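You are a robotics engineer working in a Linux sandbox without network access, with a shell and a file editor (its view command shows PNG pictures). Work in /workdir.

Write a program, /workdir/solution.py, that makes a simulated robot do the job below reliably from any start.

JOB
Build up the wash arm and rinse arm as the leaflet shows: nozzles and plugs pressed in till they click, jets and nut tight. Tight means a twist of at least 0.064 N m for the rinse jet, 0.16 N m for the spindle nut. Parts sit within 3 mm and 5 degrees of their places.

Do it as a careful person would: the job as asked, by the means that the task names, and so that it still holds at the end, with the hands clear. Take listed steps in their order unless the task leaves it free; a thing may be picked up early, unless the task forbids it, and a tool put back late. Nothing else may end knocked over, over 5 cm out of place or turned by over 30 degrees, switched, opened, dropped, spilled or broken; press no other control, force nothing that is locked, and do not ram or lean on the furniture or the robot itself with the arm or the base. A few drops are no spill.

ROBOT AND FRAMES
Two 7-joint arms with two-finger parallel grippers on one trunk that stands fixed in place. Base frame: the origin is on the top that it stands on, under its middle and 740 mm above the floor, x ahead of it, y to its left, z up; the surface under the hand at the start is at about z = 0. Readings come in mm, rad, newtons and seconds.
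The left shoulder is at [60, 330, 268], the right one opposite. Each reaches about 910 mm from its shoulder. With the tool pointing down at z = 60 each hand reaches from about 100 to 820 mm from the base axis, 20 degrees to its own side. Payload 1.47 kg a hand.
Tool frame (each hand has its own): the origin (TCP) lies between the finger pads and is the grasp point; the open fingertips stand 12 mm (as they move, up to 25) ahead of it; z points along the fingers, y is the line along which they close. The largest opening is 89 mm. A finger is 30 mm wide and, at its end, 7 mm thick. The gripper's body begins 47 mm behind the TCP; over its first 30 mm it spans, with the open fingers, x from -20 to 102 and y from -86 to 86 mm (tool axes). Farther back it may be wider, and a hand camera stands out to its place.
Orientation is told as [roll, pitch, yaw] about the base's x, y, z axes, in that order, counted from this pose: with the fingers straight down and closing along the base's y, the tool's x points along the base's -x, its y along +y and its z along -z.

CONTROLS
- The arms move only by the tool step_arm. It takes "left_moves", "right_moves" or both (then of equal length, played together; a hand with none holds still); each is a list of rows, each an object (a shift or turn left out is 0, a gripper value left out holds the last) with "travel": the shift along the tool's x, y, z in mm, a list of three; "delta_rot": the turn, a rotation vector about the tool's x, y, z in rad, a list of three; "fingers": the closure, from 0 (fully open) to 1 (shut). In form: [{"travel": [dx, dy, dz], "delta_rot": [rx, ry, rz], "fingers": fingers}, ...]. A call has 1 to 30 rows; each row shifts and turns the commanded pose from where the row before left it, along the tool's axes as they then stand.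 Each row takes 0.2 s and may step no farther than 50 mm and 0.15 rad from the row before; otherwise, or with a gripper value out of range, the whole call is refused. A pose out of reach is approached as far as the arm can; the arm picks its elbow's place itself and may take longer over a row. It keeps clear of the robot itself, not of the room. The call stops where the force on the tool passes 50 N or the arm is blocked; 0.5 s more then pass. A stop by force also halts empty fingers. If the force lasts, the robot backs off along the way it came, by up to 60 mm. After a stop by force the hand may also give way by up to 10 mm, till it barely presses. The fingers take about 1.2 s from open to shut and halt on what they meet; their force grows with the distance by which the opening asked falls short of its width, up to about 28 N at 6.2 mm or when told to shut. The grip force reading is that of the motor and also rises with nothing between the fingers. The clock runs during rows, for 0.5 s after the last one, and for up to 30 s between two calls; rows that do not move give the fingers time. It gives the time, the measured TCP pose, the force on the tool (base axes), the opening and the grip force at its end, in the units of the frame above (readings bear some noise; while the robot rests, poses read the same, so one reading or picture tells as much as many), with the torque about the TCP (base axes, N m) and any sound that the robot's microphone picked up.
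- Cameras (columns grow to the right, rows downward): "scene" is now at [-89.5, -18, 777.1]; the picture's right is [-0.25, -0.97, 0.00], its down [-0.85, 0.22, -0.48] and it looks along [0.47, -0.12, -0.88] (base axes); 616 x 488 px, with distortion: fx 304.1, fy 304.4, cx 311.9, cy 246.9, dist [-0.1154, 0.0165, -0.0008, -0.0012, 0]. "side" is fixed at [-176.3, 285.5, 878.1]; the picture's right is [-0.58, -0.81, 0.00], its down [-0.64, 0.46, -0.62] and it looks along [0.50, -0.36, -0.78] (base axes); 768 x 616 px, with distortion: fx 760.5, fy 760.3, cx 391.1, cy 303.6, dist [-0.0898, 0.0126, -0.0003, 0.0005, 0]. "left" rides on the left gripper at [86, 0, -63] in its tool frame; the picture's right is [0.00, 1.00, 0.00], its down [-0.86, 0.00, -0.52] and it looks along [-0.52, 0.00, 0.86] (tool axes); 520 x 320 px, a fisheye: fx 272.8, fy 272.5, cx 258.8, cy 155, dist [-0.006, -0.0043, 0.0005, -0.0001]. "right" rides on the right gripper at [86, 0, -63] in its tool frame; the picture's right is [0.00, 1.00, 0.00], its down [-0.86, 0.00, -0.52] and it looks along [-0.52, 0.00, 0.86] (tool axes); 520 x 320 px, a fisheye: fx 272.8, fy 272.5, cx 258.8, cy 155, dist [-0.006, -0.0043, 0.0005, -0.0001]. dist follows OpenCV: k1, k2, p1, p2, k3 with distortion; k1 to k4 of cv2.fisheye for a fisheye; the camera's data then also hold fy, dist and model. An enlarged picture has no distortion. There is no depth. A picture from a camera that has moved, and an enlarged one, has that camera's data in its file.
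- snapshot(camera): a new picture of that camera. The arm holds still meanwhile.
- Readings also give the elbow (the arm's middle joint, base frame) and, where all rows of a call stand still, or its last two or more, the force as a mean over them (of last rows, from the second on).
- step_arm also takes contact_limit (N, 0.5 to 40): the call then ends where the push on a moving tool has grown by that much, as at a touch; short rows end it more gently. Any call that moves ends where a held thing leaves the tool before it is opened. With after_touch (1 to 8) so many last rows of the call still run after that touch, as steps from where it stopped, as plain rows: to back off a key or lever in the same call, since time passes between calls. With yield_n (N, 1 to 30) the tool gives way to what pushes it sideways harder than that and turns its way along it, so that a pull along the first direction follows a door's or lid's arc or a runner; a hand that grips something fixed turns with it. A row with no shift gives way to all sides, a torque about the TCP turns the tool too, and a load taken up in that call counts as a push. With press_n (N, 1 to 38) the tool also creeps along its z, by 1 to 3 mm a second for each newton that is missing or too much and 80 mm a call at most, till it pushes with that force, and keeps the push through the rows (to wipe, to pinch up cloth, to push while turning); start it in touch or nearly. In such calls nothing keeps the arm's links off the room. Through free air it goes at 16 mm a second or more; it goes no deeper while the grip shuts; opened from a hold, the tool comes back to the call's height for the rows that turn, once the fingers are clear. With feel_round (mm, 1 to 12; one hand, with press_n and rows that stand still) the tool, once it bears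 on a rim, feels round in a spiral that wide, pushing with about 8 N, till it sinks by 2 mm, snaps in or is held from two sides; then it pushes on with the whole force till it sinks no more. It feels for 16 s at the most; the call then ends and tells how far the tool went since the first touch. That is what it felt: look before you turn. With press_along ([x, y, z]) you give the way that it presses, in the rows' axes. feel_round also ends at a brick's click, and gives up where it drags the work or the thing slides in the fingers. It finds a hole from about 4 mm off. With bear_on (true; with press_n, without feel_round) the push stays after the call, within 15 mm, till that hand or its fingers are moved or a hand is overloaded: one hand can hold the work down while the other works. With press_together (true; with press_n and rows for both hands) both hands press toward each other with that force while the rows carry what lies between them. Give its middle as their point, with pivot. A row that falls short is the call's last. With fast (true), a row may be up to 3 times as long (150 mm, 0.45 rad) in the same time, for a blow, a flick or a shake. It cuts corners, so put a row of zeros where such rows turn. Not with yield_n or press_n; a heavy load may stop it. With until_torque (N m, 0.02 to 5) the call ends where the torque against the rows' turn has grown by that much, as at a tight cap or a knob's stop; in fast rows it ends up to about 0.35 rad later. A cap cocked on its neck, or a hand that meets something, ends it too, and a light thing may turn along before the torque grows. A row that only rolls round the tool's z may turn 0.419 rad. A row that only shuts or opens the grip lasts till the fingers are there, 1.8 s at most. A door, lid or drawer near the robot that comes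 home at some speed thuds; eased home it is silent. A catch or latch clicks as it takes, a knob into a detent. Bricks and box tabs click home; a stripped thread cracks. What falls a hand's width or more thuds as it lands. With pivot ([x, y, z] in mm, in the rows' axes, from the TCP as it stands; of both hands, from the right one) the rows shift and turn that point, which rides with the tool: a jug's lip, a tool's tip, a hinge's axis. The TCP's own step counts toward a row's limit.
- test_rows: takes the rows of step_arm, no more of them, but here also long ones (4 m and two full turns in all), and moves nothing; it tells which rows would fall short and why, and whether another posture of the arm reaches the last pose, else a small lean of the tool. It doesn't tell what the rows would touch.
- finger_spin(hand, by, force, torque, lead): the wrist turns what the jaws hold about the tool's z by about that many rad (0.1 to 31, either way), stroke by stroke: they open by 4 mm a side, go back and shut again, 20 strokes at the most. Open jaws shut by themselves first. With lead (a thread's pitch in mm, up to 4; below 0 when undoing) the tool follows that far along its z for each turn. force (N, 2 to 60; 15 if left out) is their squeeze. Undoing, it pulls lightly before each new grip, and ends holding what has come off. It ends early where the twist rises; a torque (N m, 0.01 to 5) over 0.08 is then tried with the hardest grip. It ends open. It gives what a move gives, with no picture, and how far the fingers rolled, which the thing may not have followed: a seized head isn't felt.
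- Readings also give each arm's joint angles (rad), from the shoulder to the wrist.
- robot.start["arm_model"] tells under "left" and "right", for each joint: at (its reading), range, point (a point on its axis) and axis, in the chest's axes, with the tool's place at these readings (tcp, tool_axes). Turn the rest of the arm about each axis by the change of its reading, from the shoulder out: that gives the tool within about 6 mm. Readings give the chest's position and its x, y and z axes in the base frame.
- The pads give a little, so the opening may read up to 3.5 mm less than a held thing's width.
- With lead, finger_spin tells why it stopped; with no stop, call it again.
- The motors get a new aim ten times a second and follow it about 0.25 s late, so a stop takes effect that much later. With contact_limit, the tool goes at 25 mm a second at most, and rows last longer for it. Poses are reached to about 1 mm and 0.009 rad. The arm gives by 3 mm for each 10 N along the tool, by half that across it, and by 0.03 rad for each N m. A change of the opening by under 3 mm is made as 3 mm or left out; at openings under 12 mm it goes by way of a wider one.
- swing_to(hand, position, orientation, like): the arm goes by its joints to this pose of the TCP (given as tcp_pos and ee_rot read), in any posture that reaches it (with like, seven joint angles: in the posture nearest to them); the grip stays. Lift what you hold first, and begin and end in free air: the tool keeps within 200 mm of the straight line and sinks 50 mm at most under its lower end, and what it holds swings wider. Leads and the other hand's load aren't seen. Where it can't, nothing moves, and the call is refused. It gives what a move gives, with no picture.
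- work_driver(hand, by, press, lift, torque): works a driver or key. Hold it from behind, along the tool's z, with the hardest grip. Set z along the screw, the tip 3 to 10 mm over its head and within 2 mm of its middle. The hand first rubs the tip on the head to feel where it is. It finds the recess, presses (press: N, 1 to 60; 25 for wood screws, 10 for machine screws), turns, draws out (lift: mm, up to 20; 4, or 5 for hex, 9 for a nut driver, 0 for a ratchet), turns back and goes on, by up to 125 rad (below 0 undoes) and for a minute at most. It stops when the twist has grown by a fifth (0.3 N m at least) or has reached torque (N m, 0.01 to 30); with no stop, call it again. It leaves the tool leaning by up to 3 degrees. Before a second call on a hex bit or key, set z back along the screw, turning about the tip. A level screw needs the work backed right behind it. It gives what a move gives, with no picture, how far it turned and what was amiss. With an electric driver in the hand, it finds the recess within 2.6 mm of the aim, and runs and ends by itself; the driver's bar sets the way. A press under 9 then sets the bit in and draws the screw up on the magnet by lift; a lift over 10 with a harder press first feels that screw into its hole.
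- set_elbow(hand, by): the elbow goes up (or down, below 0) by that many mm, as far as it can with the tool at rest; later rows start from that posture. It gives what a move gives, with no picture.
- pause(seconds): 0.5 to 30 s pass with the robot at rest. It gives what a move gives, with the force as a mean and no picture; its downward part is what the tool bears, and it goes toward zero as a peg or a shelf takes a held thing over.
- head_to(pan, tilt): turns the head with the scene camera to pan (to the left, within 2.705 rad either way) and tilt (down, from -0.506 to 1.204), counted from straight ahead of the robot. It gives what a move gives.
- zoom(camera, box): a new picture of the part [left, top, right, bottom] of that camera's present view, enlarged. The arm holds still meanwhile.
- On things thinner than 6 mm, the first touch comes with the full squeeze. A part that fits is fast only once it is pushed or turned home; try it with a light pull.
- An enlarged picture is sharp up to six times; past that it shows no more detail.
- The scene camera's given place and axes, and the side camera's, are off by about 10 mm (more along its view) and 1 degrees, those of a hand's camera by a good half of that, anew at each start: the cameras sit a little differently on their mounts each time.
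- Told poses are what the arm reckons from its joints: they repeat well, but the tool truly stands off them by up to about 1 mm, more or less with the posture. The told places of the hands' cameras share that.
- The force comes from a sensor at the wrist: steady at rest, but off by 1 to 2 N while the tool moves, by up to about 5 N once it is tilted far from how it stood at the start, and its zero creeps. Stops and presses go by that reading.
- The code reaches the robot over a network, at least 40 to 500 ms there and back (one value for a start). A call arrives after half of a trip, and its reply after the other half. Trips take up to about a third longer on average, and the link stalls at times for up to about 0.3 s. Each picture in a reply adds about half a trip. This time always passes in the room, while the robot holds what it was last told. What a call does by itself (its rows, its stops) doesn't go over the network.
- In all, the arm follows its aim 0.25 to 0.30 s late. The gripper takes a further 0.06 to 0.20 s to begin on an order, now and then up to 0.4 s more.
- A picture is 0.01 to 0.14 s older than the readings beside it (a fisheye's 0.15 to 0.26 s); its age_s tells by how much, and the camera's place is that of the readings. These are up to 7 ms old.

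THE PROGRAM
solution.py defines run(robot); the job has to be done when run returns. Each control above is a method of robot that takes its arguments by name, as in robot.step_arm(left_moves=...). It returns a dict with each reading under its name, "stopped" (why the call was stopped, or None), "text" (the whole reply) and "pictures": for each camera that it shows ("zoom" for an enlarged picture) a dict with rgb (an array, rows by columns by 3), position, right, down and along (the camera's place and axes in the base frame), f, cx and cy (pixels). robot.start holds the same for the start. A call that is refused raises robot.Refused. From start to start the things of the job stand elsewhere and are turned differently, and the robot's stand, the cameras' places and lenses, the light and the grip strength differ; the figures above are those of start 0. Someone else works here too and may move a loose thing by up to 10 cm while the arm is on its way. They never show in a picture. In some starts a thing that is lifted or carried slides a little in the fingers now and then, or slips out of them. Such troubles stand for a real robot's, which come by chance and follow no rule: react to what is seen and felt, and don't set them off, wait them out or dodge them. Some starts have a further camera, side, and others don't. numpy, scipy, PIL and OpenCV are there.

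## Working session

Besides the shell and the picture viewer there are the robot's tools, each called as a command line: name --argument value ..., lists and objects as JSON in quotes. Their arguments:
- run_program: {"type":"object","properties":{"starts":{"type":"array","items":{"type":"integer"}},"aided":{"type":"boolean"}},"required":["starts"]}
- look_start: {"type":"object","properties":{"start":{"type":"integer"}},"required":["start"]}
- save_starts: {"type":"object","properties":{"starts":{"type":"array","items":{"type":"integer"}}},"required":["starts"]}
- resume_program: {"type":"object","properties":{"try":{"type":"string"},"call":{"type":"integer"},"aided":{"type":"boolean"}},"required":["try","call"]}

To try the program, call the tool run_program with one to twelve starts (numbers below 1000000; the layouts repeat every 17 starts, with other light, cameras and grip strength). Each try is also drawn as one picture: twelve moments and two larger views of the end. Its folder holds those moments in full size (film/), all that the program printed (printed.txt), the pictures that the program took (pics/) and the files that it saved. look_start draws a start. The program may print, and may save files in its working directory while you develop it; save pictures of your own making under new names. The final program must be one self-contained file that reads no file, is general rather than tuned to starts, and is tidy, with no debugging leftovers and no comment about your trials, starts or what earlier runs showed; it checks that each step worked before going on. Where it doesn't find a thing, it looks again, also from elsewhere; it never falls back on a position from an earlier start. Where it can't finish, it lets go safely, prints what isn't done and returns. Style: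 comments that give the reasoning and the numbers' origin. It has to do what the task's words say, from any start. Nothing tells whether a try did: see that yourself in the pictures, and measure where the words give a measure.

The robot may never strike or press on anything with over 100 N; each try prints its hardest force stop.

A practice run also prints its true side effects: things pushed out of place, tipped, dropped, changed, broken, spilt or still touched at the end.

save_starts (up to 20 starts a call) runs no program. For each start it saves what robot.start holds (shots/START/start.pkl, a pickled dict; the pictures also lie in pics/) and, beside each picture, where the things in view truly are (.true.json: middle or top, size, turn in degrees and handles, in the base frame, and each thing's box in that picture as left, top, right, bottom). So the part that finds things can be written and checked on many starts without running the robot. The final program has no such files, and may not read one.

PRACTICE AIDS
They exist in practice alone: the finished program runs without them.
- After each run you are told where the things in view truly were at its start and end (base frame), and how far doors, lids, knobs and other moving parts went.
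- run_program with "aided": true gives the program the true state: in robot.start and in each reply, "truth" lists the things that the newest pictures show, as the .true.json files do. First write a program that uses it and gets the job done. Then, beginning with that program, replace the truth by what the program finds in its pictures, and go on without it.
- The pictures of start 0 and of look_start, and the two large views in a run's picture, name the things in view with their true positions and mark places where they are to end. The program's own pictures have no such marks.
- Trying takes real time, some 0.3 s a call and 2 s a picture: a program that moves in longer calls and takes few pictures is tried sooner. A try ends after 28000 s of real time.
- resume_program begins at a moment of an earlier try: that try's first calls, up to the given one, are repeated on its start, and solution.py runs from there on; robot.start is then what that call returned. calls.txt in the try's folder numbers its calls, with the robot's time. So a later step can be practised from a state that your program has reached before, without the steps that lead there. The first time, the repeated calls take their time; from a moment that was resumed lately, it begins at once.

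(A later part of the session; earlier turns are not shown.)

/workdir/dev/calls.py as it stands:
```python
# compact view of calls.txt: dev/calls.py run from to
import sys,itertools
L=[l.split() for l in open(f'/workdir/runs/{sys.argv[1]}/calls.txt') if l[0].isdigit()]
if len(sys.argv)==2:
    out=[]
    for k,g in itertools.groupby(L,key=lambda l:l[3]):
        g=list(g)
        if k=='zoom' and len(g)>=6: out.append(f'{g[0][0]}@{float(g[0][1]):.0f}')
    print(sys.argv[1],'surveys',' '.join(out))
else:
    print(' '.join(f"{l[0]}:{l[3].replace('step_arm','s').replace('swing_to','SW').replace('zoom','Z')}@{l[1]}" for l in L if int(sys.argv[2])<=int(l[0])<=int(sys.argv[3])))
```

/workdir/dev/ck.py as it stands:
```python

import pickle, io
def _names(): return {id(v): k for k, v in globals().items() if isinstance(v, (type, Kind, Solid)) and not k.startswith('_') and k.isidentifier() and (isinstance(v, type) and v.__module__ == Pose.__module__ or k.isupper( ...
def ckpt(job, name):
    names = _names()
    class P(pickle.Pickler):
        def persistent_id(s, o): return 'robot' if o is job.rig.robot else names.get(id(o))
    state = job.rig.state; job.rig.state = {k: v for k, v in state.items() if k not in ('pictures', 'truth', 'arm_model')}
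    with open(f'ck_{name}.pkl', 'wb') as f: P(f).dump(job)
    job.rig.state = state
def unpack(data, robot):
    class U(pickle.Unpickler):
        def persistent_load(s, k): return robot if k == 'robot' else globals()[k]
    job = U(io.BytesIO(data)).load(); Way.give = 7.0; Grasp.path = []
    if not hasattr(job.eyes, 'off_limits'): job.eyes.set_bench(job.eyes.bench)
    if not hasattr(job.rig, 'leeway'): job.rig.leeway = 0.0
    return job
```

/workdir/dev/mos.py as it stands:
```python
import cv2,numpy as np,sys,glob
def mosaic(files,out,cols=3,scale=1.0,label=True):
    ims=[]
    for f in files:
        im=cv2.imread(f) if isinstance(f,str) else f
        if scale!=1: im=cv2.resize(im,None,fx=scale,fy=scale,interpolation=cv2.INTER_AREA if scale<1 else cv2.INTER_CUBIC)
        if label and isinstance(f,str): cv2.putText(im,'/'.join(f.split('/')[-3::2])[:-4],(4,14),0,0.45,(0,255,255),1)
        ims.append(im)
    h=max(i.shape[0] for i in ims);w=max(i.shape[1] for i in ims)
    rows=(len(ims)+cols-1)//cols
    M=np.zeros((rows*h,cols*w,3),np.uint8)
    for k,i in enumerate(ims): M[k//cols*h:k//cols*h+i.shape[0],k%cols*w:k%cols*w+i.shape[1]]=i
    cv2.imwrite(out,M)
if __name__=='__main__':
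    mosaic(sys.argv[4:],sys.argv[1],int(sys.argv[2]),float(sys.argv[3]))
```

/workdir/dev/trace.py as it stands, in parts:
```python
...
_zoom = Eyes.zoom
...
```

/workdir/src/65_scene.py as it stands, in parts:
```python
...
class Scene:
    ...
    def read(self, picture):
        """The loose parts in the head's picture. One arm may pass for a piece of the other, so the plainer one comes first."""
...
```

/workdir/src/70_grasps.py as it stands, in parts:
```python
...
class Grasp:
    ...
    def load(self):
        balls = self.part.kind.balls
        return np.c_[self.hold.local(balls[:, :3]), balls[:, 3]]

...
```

```bash
cd /workdir && for s in 70 75 82 74 79 69; do echo "== $s"; cut -c1-330 runs/038_start$s/printed.txt | uniq -c | head -14; done; python3 dev/calls.py 038_start70 590 625; sed -n '1,3p;610,616p' runs/038_start70/calls.txt | cut -c1-300; cat src/20_arm.py
```

```text
== 70
      1 wash arm: the rinse jet has slid in the fingers
      1 wash nozzle at +140 mm: stopped (left hand): the arm was blocked (forearm on something outside); the commanded pose is now the measured one
      1 rinse arm: stopped (right hand): the held thing left the tool; the commanded pose is now the measured one
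     11 rinse arm: no rinse arm is to be had
      1 Not done: rinse arm, rinse jet at +70 mm, rinse jet at -70 mm, rinse jet at +135 mm, rinse jet at -135 mm, top washer, spindle nut
== 75
      1 rinse jet at -135 mm: stopped in row 3 (right hand): the arm was blocked (arm near the robot's body); the commanded pose is now the measured one
      1 The wash arm and the rinse arm are built up.
== 82
      1 rinse jet at +70 mm: the rinse jet didn't come tight
      1 rinse jet at +135 mm: stopped in row 5 (right hand): the held thing left the tool; the commanded pose is now the measured one
      1 The wash arm and the rinse arm are built up.
== 74
      1 seal ring: the seal ring isn't round the spindle
      1 wash nozzle at +60 mm: the fingers didn't shut on the wash nozzle
      1 wash nozzle at -100 mm: stopped (left hand): the held thing left the tool; the commanded pose is now the measured one
      1 end plug at +180 mm: stopped in row 10 (left hand): the held thing left the tool; the commanded pose is now the measured one
      1 end plug at +180 mm: stopped in row 4 (left hand): the held thing left the tool; the commanded pose is now the measured one
      1 rinse arm: stopped in row 2 (right hand): the held thing left the tool; the commanded pose is now the measured one
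      1 rinse arm: stopped (right hand): the held thing left the tool; the commanded pose is now the measured one
      3 rinse arm: the fingers didn't shut on the rinse arm
      1 rinse arm: the rinse arm isn't where it should be
      1 rinse arm: the fingers didn't shut on the rinse arm
      2 rinse jet at +70 mm: the rinse jet didn't come tight
      1 rinse jet at +135 mm: stopped in row 2 (right hand): the held thing left the tool; the commanded pose is now the measured one
      1 The wash arm and the rinse arm are built up.
== 79
      1 rinse arm: the rinse arm doesn't go down the spindle
      1 The wash arm and the rinse arm are built up.
== 69
      1 wash arm: the fingers didn't shut on the spacer sleeve
      1 rinse arm: the rinse arm doesn't go down the spindle
      1 The wash arm and the rinse arm are built up.
590:SW@992.4 591:SW@994.1 592:SW@996.0 593:s@997.0 594:Z@997.2 595:SW@999.1 596:SW@1000.7 597:SW@1002.1 598:SW@1003.4 599:SW@1005.7 600:SW@1007.3 601:SW@1008.9 602:SW@1010.4 603:s@1011.5 604:Z@1011.7 605:s@1013.9 606:SW@1017.2 607:SW@1018.7 608:SW@1020.6 609:SW@1022.3 610:SW@1028.2 611:SW@1034.2 612:SW@1036.4 613:s@1038.0 614:s@1039.7 615:SW@1041.5 616:SW@1043.2 617:SW@1045.8 618:SW@1047.5 619:Z@1047.7 620:Z@1048.0 621:Z@1048.3 622:Z@1048.6 623:Z@1049.1 624:Z@1049.5 625:SW@1054.5
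1 1.1 s head_to
2 2.4 s pause
3 2.6 s snapshot
610 1028.2 s swing_to
611 1034.2 s swing_to
612 1036.4 s swing_to
613 1038.0 s step_arm
614 1039.7 s step_arm
615 1041.5 s swing_to
616 1043.2 s swing_to

# ---------------------------------------------------------------- the arms' build

# Offsets from joint to joint, and on to the TCP, with all joints at 0: start["arm_model"] folded back
# to that posture. The joints turn about z and y by turns; the left arm mirrors the right one.
SHOULDER = {"left": np.array([60.0, 330.0, 268.0]), "right": np.array([60.0, -330.0, 268.0])}
MIRROR = {"left": -1.0, "right": 1.0}
LINK = np.array([[0, 0, 0], [0, 0, 293], [52.5, 0, 0], [-77.5, 0, 342.5], [0, 0, 0], [-76, 0, 97], [0, 0, 149.8]])
JOINT_LOW = np.array([-3.054, -2.024, -3.054, -0.052, -3.054, -1.658, -3.054])
JOINT_HIGH = np.array([3.054, 2.059, 3.054, 3.159, 3.054, 3.106, 3.054])
JOINT_SPRINGS = np.array([2400.0, 1240, 530, 730, 430, 660, 1600])      # N m/rad, from how the joints' readings give under a push
TOOL_GIVE = np.diag([0.15, 0.15, 0.3])                                  # mm/N in the tool's axes, on top of the joints' give
HALF_TURN = np.diag([-1.0, -1.0, 1.0])

# Balls that cover the links as the head camera shows them: link, centre from that link's joint, radius.
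ARM_BALLS = np.array([
    [0, 0, 0, -240, 62], [0, 0, 0, -180, 55], [0, 0, 0, -120, 52], [0, 0, 0, -60, 52], [0, 0, -35, 0, 54],
    [0, 0, 20, 0, 52], [1, 0, 85, 0, 52], [1, 0, 95, 60, 46], [1, 0, 80, 120, 48], [1, 0, 15, 135, 50],
    [1, 0, 0, 190, 48], [2, 0, 0, -55, 48], [2, 35, 5, -15, 54], [2, 52, -30, 0, 48], [3, 0, -80, 0, 56],
    [3, -40, -82, 40, 48], [3, -75, -65, 80, 46], [3, -77, -5, 80, 48], [3, -77, 0, 135, 46], [3, -77, 0, 185, 46],
    [4, 0, -5, -115, 46], [4, 0, -55, -85, 36], [4, 0, -65, -40, 34], [4, 0, -55, 0, 42], [5, 0, 0, 0, 46],
    [5, -40, 0, 0, 46], [5, -76, 0, -20, 46], [5, -76, 0, 25, 44], [5, -76, 0, 70, 42]])

FULL_OPENING = 88.7
FINGER_HALF = 15.0      # half a finger's width
CAMERA_AT = np.array([86.0, 0.0, -63.0])


def tip_depth(opening):
    """How far the fingertips stand ahead of the TCP, measured by touching the table."""
    return float(np.interp(opening, [30, 40, 55, 70, 80, 88.7], [25.0, 24.2, 22.1, 19.0, 15.9, 12.2]))


def finger_solids(opening):
    """Pad, back plate and knuckle of each finger in the tool frame, as the other hand's camera shows them."""
    tip, y = tip_depth(opening), opening / 2
    return [Solid([-wide, side * (y + inner), tip - back], [wide, side * (y + outer), tip - front])
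            for side in (1, -1)
            for wide, inner, outer, front, back in ((FINGER_HALF, 0, 7, 0, 42), (11, 7, 12, 5, 42), (15, 0, 26, 40, 75),
                                                    (8, 26, 43, 48, 100))]


# The gripper's body, the box on its back, the camera and its bracket.
BODY_SOLIDS = [Solid([-22, -50, -80], [30, 50, -47]), Solid([-30, -50, -115], [34, 50, -80]), cylinder(44, -160, -115),
               Solid([-58, -22, -122], [-30, 22, -79]), Solid([72, -15, -100], [111, 15, -63]),
               Solid([30, -8, -128], [84, 8, -86])]


@lru_cache
def hand_skin(opening):
    """Points all over the hand. All but the fingers' ends are given 3 mm more: they are less well known,
    and swing farther when the tool leans a little."""
    fingers = finger_solids(opening)
    return np.concatenate([s.skin(4) if i % 4 < 2 else s.grown(3).skin(7) for i, s in enumerate(fingers)]
                          + [s.grown(3).skin(9) for s in BODY_SOLIDS])


def hand_balls(opening):
    """A coarse cover of the hand (x, y, z, radius in the tool frame) for moves through free air."""
    tip, y = tip_depth(opening), opening / 2
    balls = [[0, 0, -125, 48], [-42, 0, -100, 30], [92, 0, -81, 27], [55, 0, -107, 22]]
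    for side in (1, -1):
        balls += [[3, side * 20, -75, 40], [0, side * (y + 4), tip - 12, 20], [0, side * (y + 10), tip - 42, 24],
                  [0, side * (y + 26), tip - 72, 28]]
    return np.array(balls, float)


def chain(hand, q):
    """The axes of the seven links, and the places of the seven joints and the TCP, for postures q[..., 7]."""
    q = np.asarray(q, float)
    axes, places = [], [np.broadcast_to(SHOULDER[hand], q.shape[:-1] + (3,))]
    for i in range(7):
        step = about_y(q[..., i]) if i % 2 else about_z(MIRROR[hand] * q[..., i])
        axes.append(axes[-1] @ step if i else step)
        places.append(places[-1] + axes[-1] @ LINK[i])
    return np.stack(axes, -3), np.stack(places, -2)


def tool_pose(hand, q):
    axes, places = chain(hand, q)
    return Pose(places[7], axes[6] @ HALF_TURN)


def jacobian(hand, q):
    axes, places = chain(hand, q)
    a = np.stack([axes[..., i, :, 1] if i % 2 else MIRROR[hand] * axes[..., i, :, 2] for i in range(7)], -2)
    shift = np.cross(a, places[..., 7:, :] - places[..., :7, :]) / 1000
    return np.swapaxes(np.concatenate([shift, a], -1), -1, -2)


def joint_room(q):
    return np.minimum(q - JOINT_LOW, JOINT_HIGH - q).min(-1)


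def postures(hand, pose, count=120):
    """The postures that reach a tool pose. With the last joint stepped through its range the wrist's place
    is known; its distance from the shoulder gives the elbow's angle, and the other joints follow."""
    m = MIRROR[hand]
    q7 = np.linspace(JOINT_LOW[6], JOINT_HIGH[6], count)
    R6 = pose.R @ HALF_TURN @ about_z(-m * q7)
    wrist = pose.p - R6 @ (LINK[5] + LINK[6]) - SHOULDER[hand]
    upper, fore = LINK[1] + LINK[2], LINK[3]
    a, b = norm(upper), norm(fore)
    found = []
    with np.errstate(invalid="ignore", divide="ignore"):
        q4 = (np.arctan2(upper[0], upper[2]) - np.arctan2(fore[0], fore[2])
              + np.arccos((norm(wrist) ** 2 - a * a - b * b) / (2 * a * b)))
        e = about_y(-q4) @ upper + fore
        g = np.einsum("nji,nj->ni", R6, wrist)
        first = np.arcsin(-g[:, 1] / e[:, 0])
        for q5 in (first, wrap(np.pi - first)):
            q6 = wrap(np.arctan2(e[:, 0] * np.cos(q5), e[:, 2]) - np.arctan2(g[:, 0], g[:, 2]))
            R3 = R6 @ about_y(-q6) @ about_z(-q5) @ about_y(-q4)
            for s in (1, -1):
                q1 = np.arctan2(s * R3[:, 1, 2], s * R3[:, 0, 2])
                q3 = np.arctan2(s * R3[:, 2, 1], -s * R3[:, 2, 0])
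                q2 = s * np.arccos(R3[:, 2, 2].clip(-1, 1))
                found.append(np.stack([m * q1, q2, m * q3, q4, m * q5, q6, q7], 1))
        q = np.concatenate(found)
        return q[joint_room(q) > 0.12]


def follow(hand, q, goal):
    """The postures that step_arm goes through on a straight move: it takes the least joint motion.
    None where the move would run into a joint's end or out of reach."""
    start = tool_pose(hand, q)
    shift, twist = goal.p - start.p, turn_of(goal.R @ start.R.T)
    steps = 1 + int(max(norm(shift) / 15, norm(twist) / 0.06))
    path = [np.array(q, float)]
    for share in np.r_[np.arange(1, steps + 1) / steps, 1]:
        now, J = tool_pose(hand, path[-1]), jacobian(hand, path[-1])
        error = np.r_[(start.p + share * shift - now.p) / 1000, turn_of(turn(share * twist) @ start.R @ now.R.T)]
        path.append(path[-1] + J.T @ np.linalg.solve(J @ J.T + 1e-5 * np.eye(6), error))
    path = np.array(path)
    smooth = np.abs(np.diff(path, axis=0)).max() < 0.25 and norm(tool_pose(hand, path[-1]).p - goal.p) < 1
    return path if smooth and joint_room(path).min() > min(0.06, joint_room(path[0]) - 0.005) else None


def arm_balls(hand, q, tool_balls):
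    """Centres [..., n, 3] and radii [n] of the balls that cover an arm and what is fixed to its tool."""
    axes, places = chain(hand, q)
    link = ARM_BALLS[:, 0]
    arm = places[..., link, :] + (axes[..., link, :, :] @ (ARM_BALLS[:, 1:4] * [1, MIRROR[hand], 1])[..., None])[..., 0]
    tool = places[..., 7:, :] + tool_balls[:, :3] @ np.swapaxes(axes[..., 6, :, :] @ HALF_TURN, -1, -2)
    return np.concatenate([arm, tool], -2), np.r_[ARM_BALLS[:, 4], tool_balls[:, 3]]
```

```bash
cd /workdir && ls runs/038_start70/film; ls runs/038_start70/pics | awk -F_ '$1>=575 && $1<=640' | grep json | tr '\n' ' '; python3 - <<'E'
import json,glob
for f in sorted(glob.glob('/workdir/runs/038_start70/pics/*_zoom.json'),key=lambda f:int(f.split('/')[-1].split('_')[0]))[-400:]:
    n=int(f.split('/')[-1].split('_')[0])
    d=json.load(open(f))
    if 985<d.get('time_s',0)<1100: print(n,d.get('time_s'),d.get('camera'),d['position'],d['along'])
print(d)
E
cat dev/surv.py
```

```text
00_0s.png
01_92s.png
02_201s.png
03_490s.png
04_829s.png
05_1134s.png
06_1721s.png
07_2229s.png
08_2741s.png
09_3369s.png
10_3932s.png
11_4730s.png
578_zoom.json 614_zoom.json 617_zoom.json 624_zoom.json 638_zoom.json {'position': [435.1, 15.8, 271.5], 'right': [0.4953, -0.8687, -0.0008], 'down': [-0.5996, -0.3426, 0.7233], 'along': [-0.6286, -0.3578, -0.6906], 'f': 439.3, 'cx': 256.9, 'cy': 287.9, 'age_s': 0.18}
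# dev/surv.py run:call ... -> /tmp/v.png : the head's survey starting at a call, from the saved zooms (told pose)
import sys; exec(open('/workdir/dev/off.py').read())
ims=[]
for a in sys.argv[1:]:
    run,c=a.split(':'); c=int(c); P=[]
    Z=[int(l.split()[0]) for l in open(f'/workdir/runs/{run}/calls.txt') if l.strip().endswith('zoom')]; F=sorted(glob.glob(f'/workdir/runs/{run}/pics/*_zoom.png'),key=lambda f:int(f.split('/')[-1].split('_')[0]))
    for k in range(c,c+6):
        f=F[Z.index(k)]; d=json.load(open(f[:-4]+'.json'))
        P.append(Picture(cv2.imread(f)[...,::-1].astype(np.float32),told_pose(d),d['f'],[d['cx'],d['cy']]))
    w=overhead(P,np.array([110,-480,0]),np.array([640,520,0]),0.95); im=bgr(w,1.1); cv2.putText(im,a,(3,14),0,0.5,(0,255,255),1); ims.append(im)
n=2 if len(ims)>1 else 1; ims+=[ims[0]*0]*(-len(ims)%n)
cv2.imwrite('/tmp/v.png',np.vstack([np.hstack(ims[k:k+n]) for k in range(0,len(ims),n)]))
```

```bash
cd /workdir && python3 - <<'E'
import json,glob
run='038_start70'
Z=[int(l.split()[0]) for l in open(f'/workdir/runs/{run}/calls.txt') if l.strip().endswith('zoom')]
F=sorted(glob.glob(f'/workdir/runs/{run}/pics/*_zoom.json'),key=lambda f:int(f.split('/')[-1].split('_')[0]))
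for k,f in zip(Z,F):
    if 560<k<680:
        d=json.load(open(f)); print(k,f.split('/')[-1],d['position'],d['along'],d['down'])
E
python3 dev/calls.py 038_start70 555 680; python3 dev/surv.py 038_start70:619
```

```text
561 617_zoom.json [369.9, 189.6, 145.5] [-0.3581, 0.6287, -0.6902] [-0.3465, 0.5969, 0.7236]
568 624_zoom.json [223.0, 333.9, 153.0] [0.5031, -0.2547, -0.8258] [0.8619, 0.0775, 0.5012]
581 638_zoom.json [465.4, 177.7, 162.8] [-0.0034, 0.5153, -0.8571] [0.0007, 0.8571, 0.5153]
594 651_zoom.json [118.4, 83.5, 173.9] [0.0021, 0.5174, -0.8558] [0.0025, 0.8558, 0.5174]
604 661_zoom.json [8.2, 107.2, 146.8] [0.6221, 0.3582, -0.6963] [0.605, 0.3445, 0.7179]
619 677_zoom.json [-90.2, -0.1, 774.5] [0.452, -0.0004, -0.892] [-0.892, 0.0008, -0.452]
620 678_zoom.json [-90.2, -0.1, 774.5] [0.452, -0.0004, -0.892] [-0.892, 0.0008, -0.452]
621 679_zoom.json [-90.2, -0.1, 774.5] [0.452, -0.0004, -0.892] [-0.892, 0.0008, -0.452]
622 680_zoom.json [-90.2, -0.1, 774.5] [0.452, -0.0004, -0.892] [-0.892, 0.0008, -0.452]
623 681_zoom.json [-90.2, -0.1, 774.5] [0.452, -0.0004, -0.892] [-0.892, 0.0008, -0.452]
624 682_zoom.json [-90.2, -0.1, 774.5] [0.452, -0.0004, -0.892] [-0.892, 0.0008, -0.452]
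628 686_zoom.json [259.2, -153.3, 250.3] [0.2603, 0.4466, -0.856] [0.4252, 0.7429, 0.5169]
631 689_zoom.json [406.4, -200.6, 210.7] [-0.3612, 0.6293, -0.6881] [-0.3431, 0.5966, 0.7255]
637 695_zoom.json [369.6, 173.1, 262.5] [-0.2563, -0.4452, -0.858] [-0.4256, -0.745, 0.5137]
640 698_zoom.json [253.0, 209.6, 232.4] [0.3616, -0.6249, -0.692] [0.3468, -0.5988, 0.722]
648 707_zoom.json [200.4, 127.0, 153.6] [-0.5165, 0.2301, -0.8248] [-0.4815, 0.7185, 0.502]
660 719_zoom.json [224.1, 99.4, 163.6] [-0.2611, 0.4472, -0.8554] [-0.4292, 0.7401, 0.5179]
669 728_zoom.json [223.4, 97.9, 181.9] [-0.2571, 0.4492, -0.8557] [-0.423, 0.7439, 0.5175]
678 738_zoom.json [116.6, 64.8, 153.6] [0.3604, 0.6232, -0.694] [0.35, 0.5994, 0.7199]
555:s@935.0 556:SW@936.8 557:s@937.8 558:Z@938.0 559:s@940.5 560:s@941.4 561:Z@941.6 562:s@944.8 563:SW@946.5 564:SW@948.2 565:SW@949.9 566:SW@951.7 567:s@952.6 568:Z@952.9 569:s@955.6 570:s@956.8 571:s@960.6 572:s@962.2 573:s@963.2 574:s@965.0 575:s@966.4 576:SW@968.2 577:SW@969.9 578:SW@971.7 579:SW@973.4 580:s@974.4 581:Z@974.6 582:s@978.4 583:s@981.3 584:s@982.7 585:s@984.5 586:s@985.7 587:s@986.8 588:SW@988.8 589:SW@990.6 590:SW@992.4 591:SW@994.1 592:SW@996.0 593:s@997.0 594:Z@997.2 595:SW@999.1 596:SW@1000.7 597:SW@1002.1 598:SW@1003.4 599:SW@1005.7 600:SW@1007.3 601:SW@1008.9 602:SW@1010.4 603:s@1011.5 604:Z@1011.7 605:s@1013.9 606:SW@1017.2 607:SW@1018.7 608:SW@1020.6 609:SW@1022.3 610:SW@1028.2 611:SW@1034.2 612:SW@1036.4 613:s@1038.0 614:s@1039.7 615:SW@1041.5 616:SW@1043.2 617:SW@1045.8 618:SW@1047.5 619:Z@1047.7 620:Z@1048.0 621:Z@1048.3 622:Z@1048.6 623:Z@1049.1 624:Z@1049.5 625:SW@1054.5 626:SW@1056.1 627:s@1057.1 628:Z@1057.3 629:s@1059.9 630:s@1060.8 631:Z@1061.0 632:SW@1062.5 633:SW@1063.9 634:s@1065.1 635:s@1068.3 636:s@1069.3 637:Z@1069.5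 638:SW@1071.6 639:s@1072.5 640:Z@1072.8 641:s@1076.8 642:SW@1078.5 643:SW@1080.0 644:SW@1081.7 645:SW@1083.4 646:SW@1085.1 647:s@1086.0 648:Z@1086.2 649:s@1088.9 650:s@1093.2 651:s@1094.8 652:s@1095.7 653:s@1097.5 654:s@1098.8 655:SW@1100.7 656:SW@1102.5 657:SW@1105.0 658:SW@1106.4 659:s@1107.3 660:Z@1107.6 661:s@1111.1 662:s@1114.0 663:s@1115.1 664:s@1116.9 665:s@1118.1 666:s@1119.5 667:s@1120.5 668:s@1121.4 669:Z@1121.7 670:SW@1123.6 671:SW@1125.0 672:SW@1126.5 673:SW@1128.2 674:SW@1130.0 675:SW@1131.8 676:SW@1133.6 677:s@1134.6 678:Z@1134.8 679:s@1136.8 680:SW@1139.0
```

View /tmp/v.png

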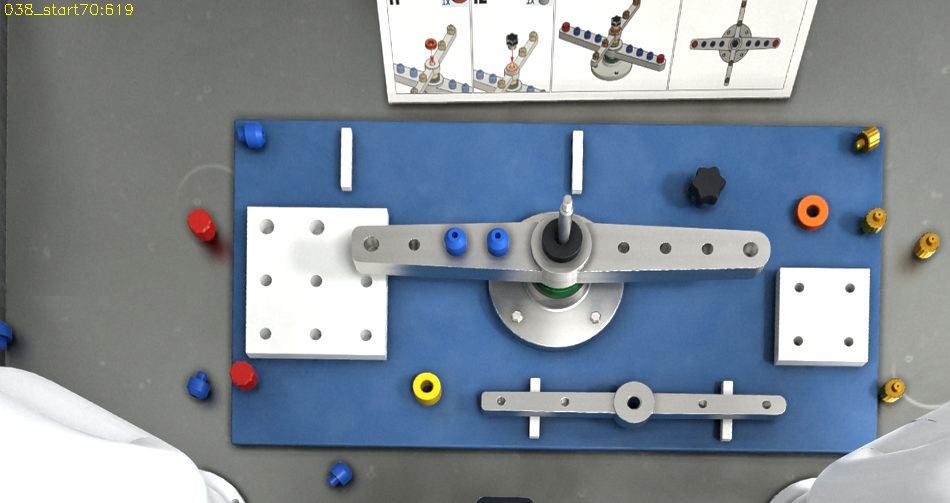

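```bash
cd /workdir && cat > solution.py <<'E'
def run(robot):
    print(robot.start['text'])
    for k in ('left_joint angles', 'right_joint angles', 'left_tcp_pos', 'left_ee_rot', 'left_elbow'): print(k, robot.start.get(k))
    robot.snapshot(camera='scene')
    robot.head_to(pan=1.0, tilt=1.1)
    robot.pause(seconds=1)
    robot.snapshot(camera='scene')
E
```

```text
(no output)
```

resume_program --try "runs/038_start70" --call 612

```text
start 70: the program ran to its end; ended at 1054 s after 4 calls; force stops 0; side effects: none; picture: runs/051_start70/film.png
truly, at the start (base frame, mm): arm manifold middle [320.0, -50.0, 77.0], turned -90.0 degrees; seal ring middle [278.0, 71.0, 12.0], turned -80.0 degrees; thrust washer middle [355.0, 75.0, 12.0], turned 90.0 degrees; wash arm middle [445.0, 50.0, 29.0], turned -90.0 degrees; bearing bush middle [265.0, -175.0, 24.0], turned 90.0 degrees; spacer sleeve middle [207.0, 82.0, 16.0], turned -114.0 degrees; rinse arm middle [190.0, -130.0, 25.0], turned -90.0 degrees; top washer middle [396.0, -314.0, 12.0], turned -26.0 degrees; wash nozzle middle [155.0, 121.0, 19.0], turned 90.0 degrees; wash nozzle middle [272.0, 288.0, 19.0], turned 75.0 degrees; wash nozzle middle [191.0, 173.0, 19.0], turned -10.0 degrees; wash nozzle middle [118.0, 174.0, 10.0], turned -138.0 degrees; wash nozzle middle [310.0, 301.0, 11.0], turned -4.0 degrees; wash nozzle middle [210.0, 322.0, 11.0], turned -18.0 degrees; end plug middle [372.0, 318.0, 13.0], turned 57.0 degrees; end plug middle [214.0, 270.0, 21.0], turned 55.0 degrees
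truly, at the end (base frame, mm): arm manifold middle [320.0, -50.0, 77.0], turned -90.0 degrees; seal ring middle [320.0, -51.0, 43.0], turned -50.0 degrees; thrust washer middle [320.0, -50.0, 52.0], turned 90.0 degrees; wash arm middle [320.0, -51.0, 69.0], turned -90.0 degrees; bearing bush middle [320.0, -50.0, 76.0], turned -59.0 degrees; spacer sleeve middle [207.0, 82.0, 16.0], turned -114.0 degrees; rinse arm middle [190.0, -130.0, 25.0], turned -90.0 degrees; top washer middle [396.0, -314.0, 12.0], turned -26.0 degrees; wash nozzle middle [358.0, 53.0, 21.0], turned -26.0 degrees; wash nozzle middle [259.0, 532.0, 11.0], turned -85.0 degrees; wash nozzle middle [320.0, 9.0, 79.0], turned -38.0 degrees; wash nozzle middle [118.0, 174.0, 10.0], turned -138.0 degrees; wash nozzle middle [465.0, 268.0, 18.0], turned 0.0 degrees; wash nozzle middle [210.0, 322.0, 11.0], turned -18.0 degrees; end plug middle [372.0, 318.0, 13.0], turned 57.0 degrees; end plug middle [214.0, 270.0, 21.0], turned 55.0 degrees
time_s: 1049.8
left_tcp_pos: [105.2, 227.8, 889.5]
left_ee_rot: [-2.969, 0.504, -1.346]
left_contact_force: [-0.4, -0.3, -2.0]
left_torque: [-0.23, 0.06, -0.04]
left_gripper_width: 33.2
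left_gripper_force: 0.1
left_joint angles: [0.45, -0.834, -0.185, 2.094, -0.702, -1.232, 1.286]
left_elbow: [-100.1, 418.0, 502.9]
right_tcp_pos: [477.6, -321.3, 414.1]
right_ee_rot: [-0.014, -0.133, 1.248]
right_contact_force: [-0.3, 0.2, 0.4]
right_torque: [-0.04, -0.05, 0.02]
right_gripper_width: 55.6
right_gripper_force: 0.0
right_joint angles: [0.494, -0.244, -0.454, 1.752, 0.012, 1.548, 1.944]
right_elbow: [49.0, -362.1, 564.1]
the left forearm leant on something, up to 126 N
chest position: [0.0, 0.0, 268.0]
chest axes: [[1.0, 0.0, 0.0], [0.0, 1.0, 0.0], [0.0, 0.0, 1.0]]
head pan, tilt: [-0.002, 1.101]
hardest press of base, trunk or arm so far: 73 N
stops so far: 1
stopped (left hand): the arm was blocked (forearm on something outside); the commanded pose is now the measured one
left_joint angles [0.45, -0.834, -0.185, 2.094, -0.702, -1.232, 1.286]
right_joint angles [0.494, -0.244, -0.454, 1.752, 0.012, 1.548, 1.944]
left_tcp_pos [105.2, 227.8, 889.5]
left_ee_rot [-2.969, 0.504, -1.346]
left_elbow [-100.1, 418.0, 502.9]
```

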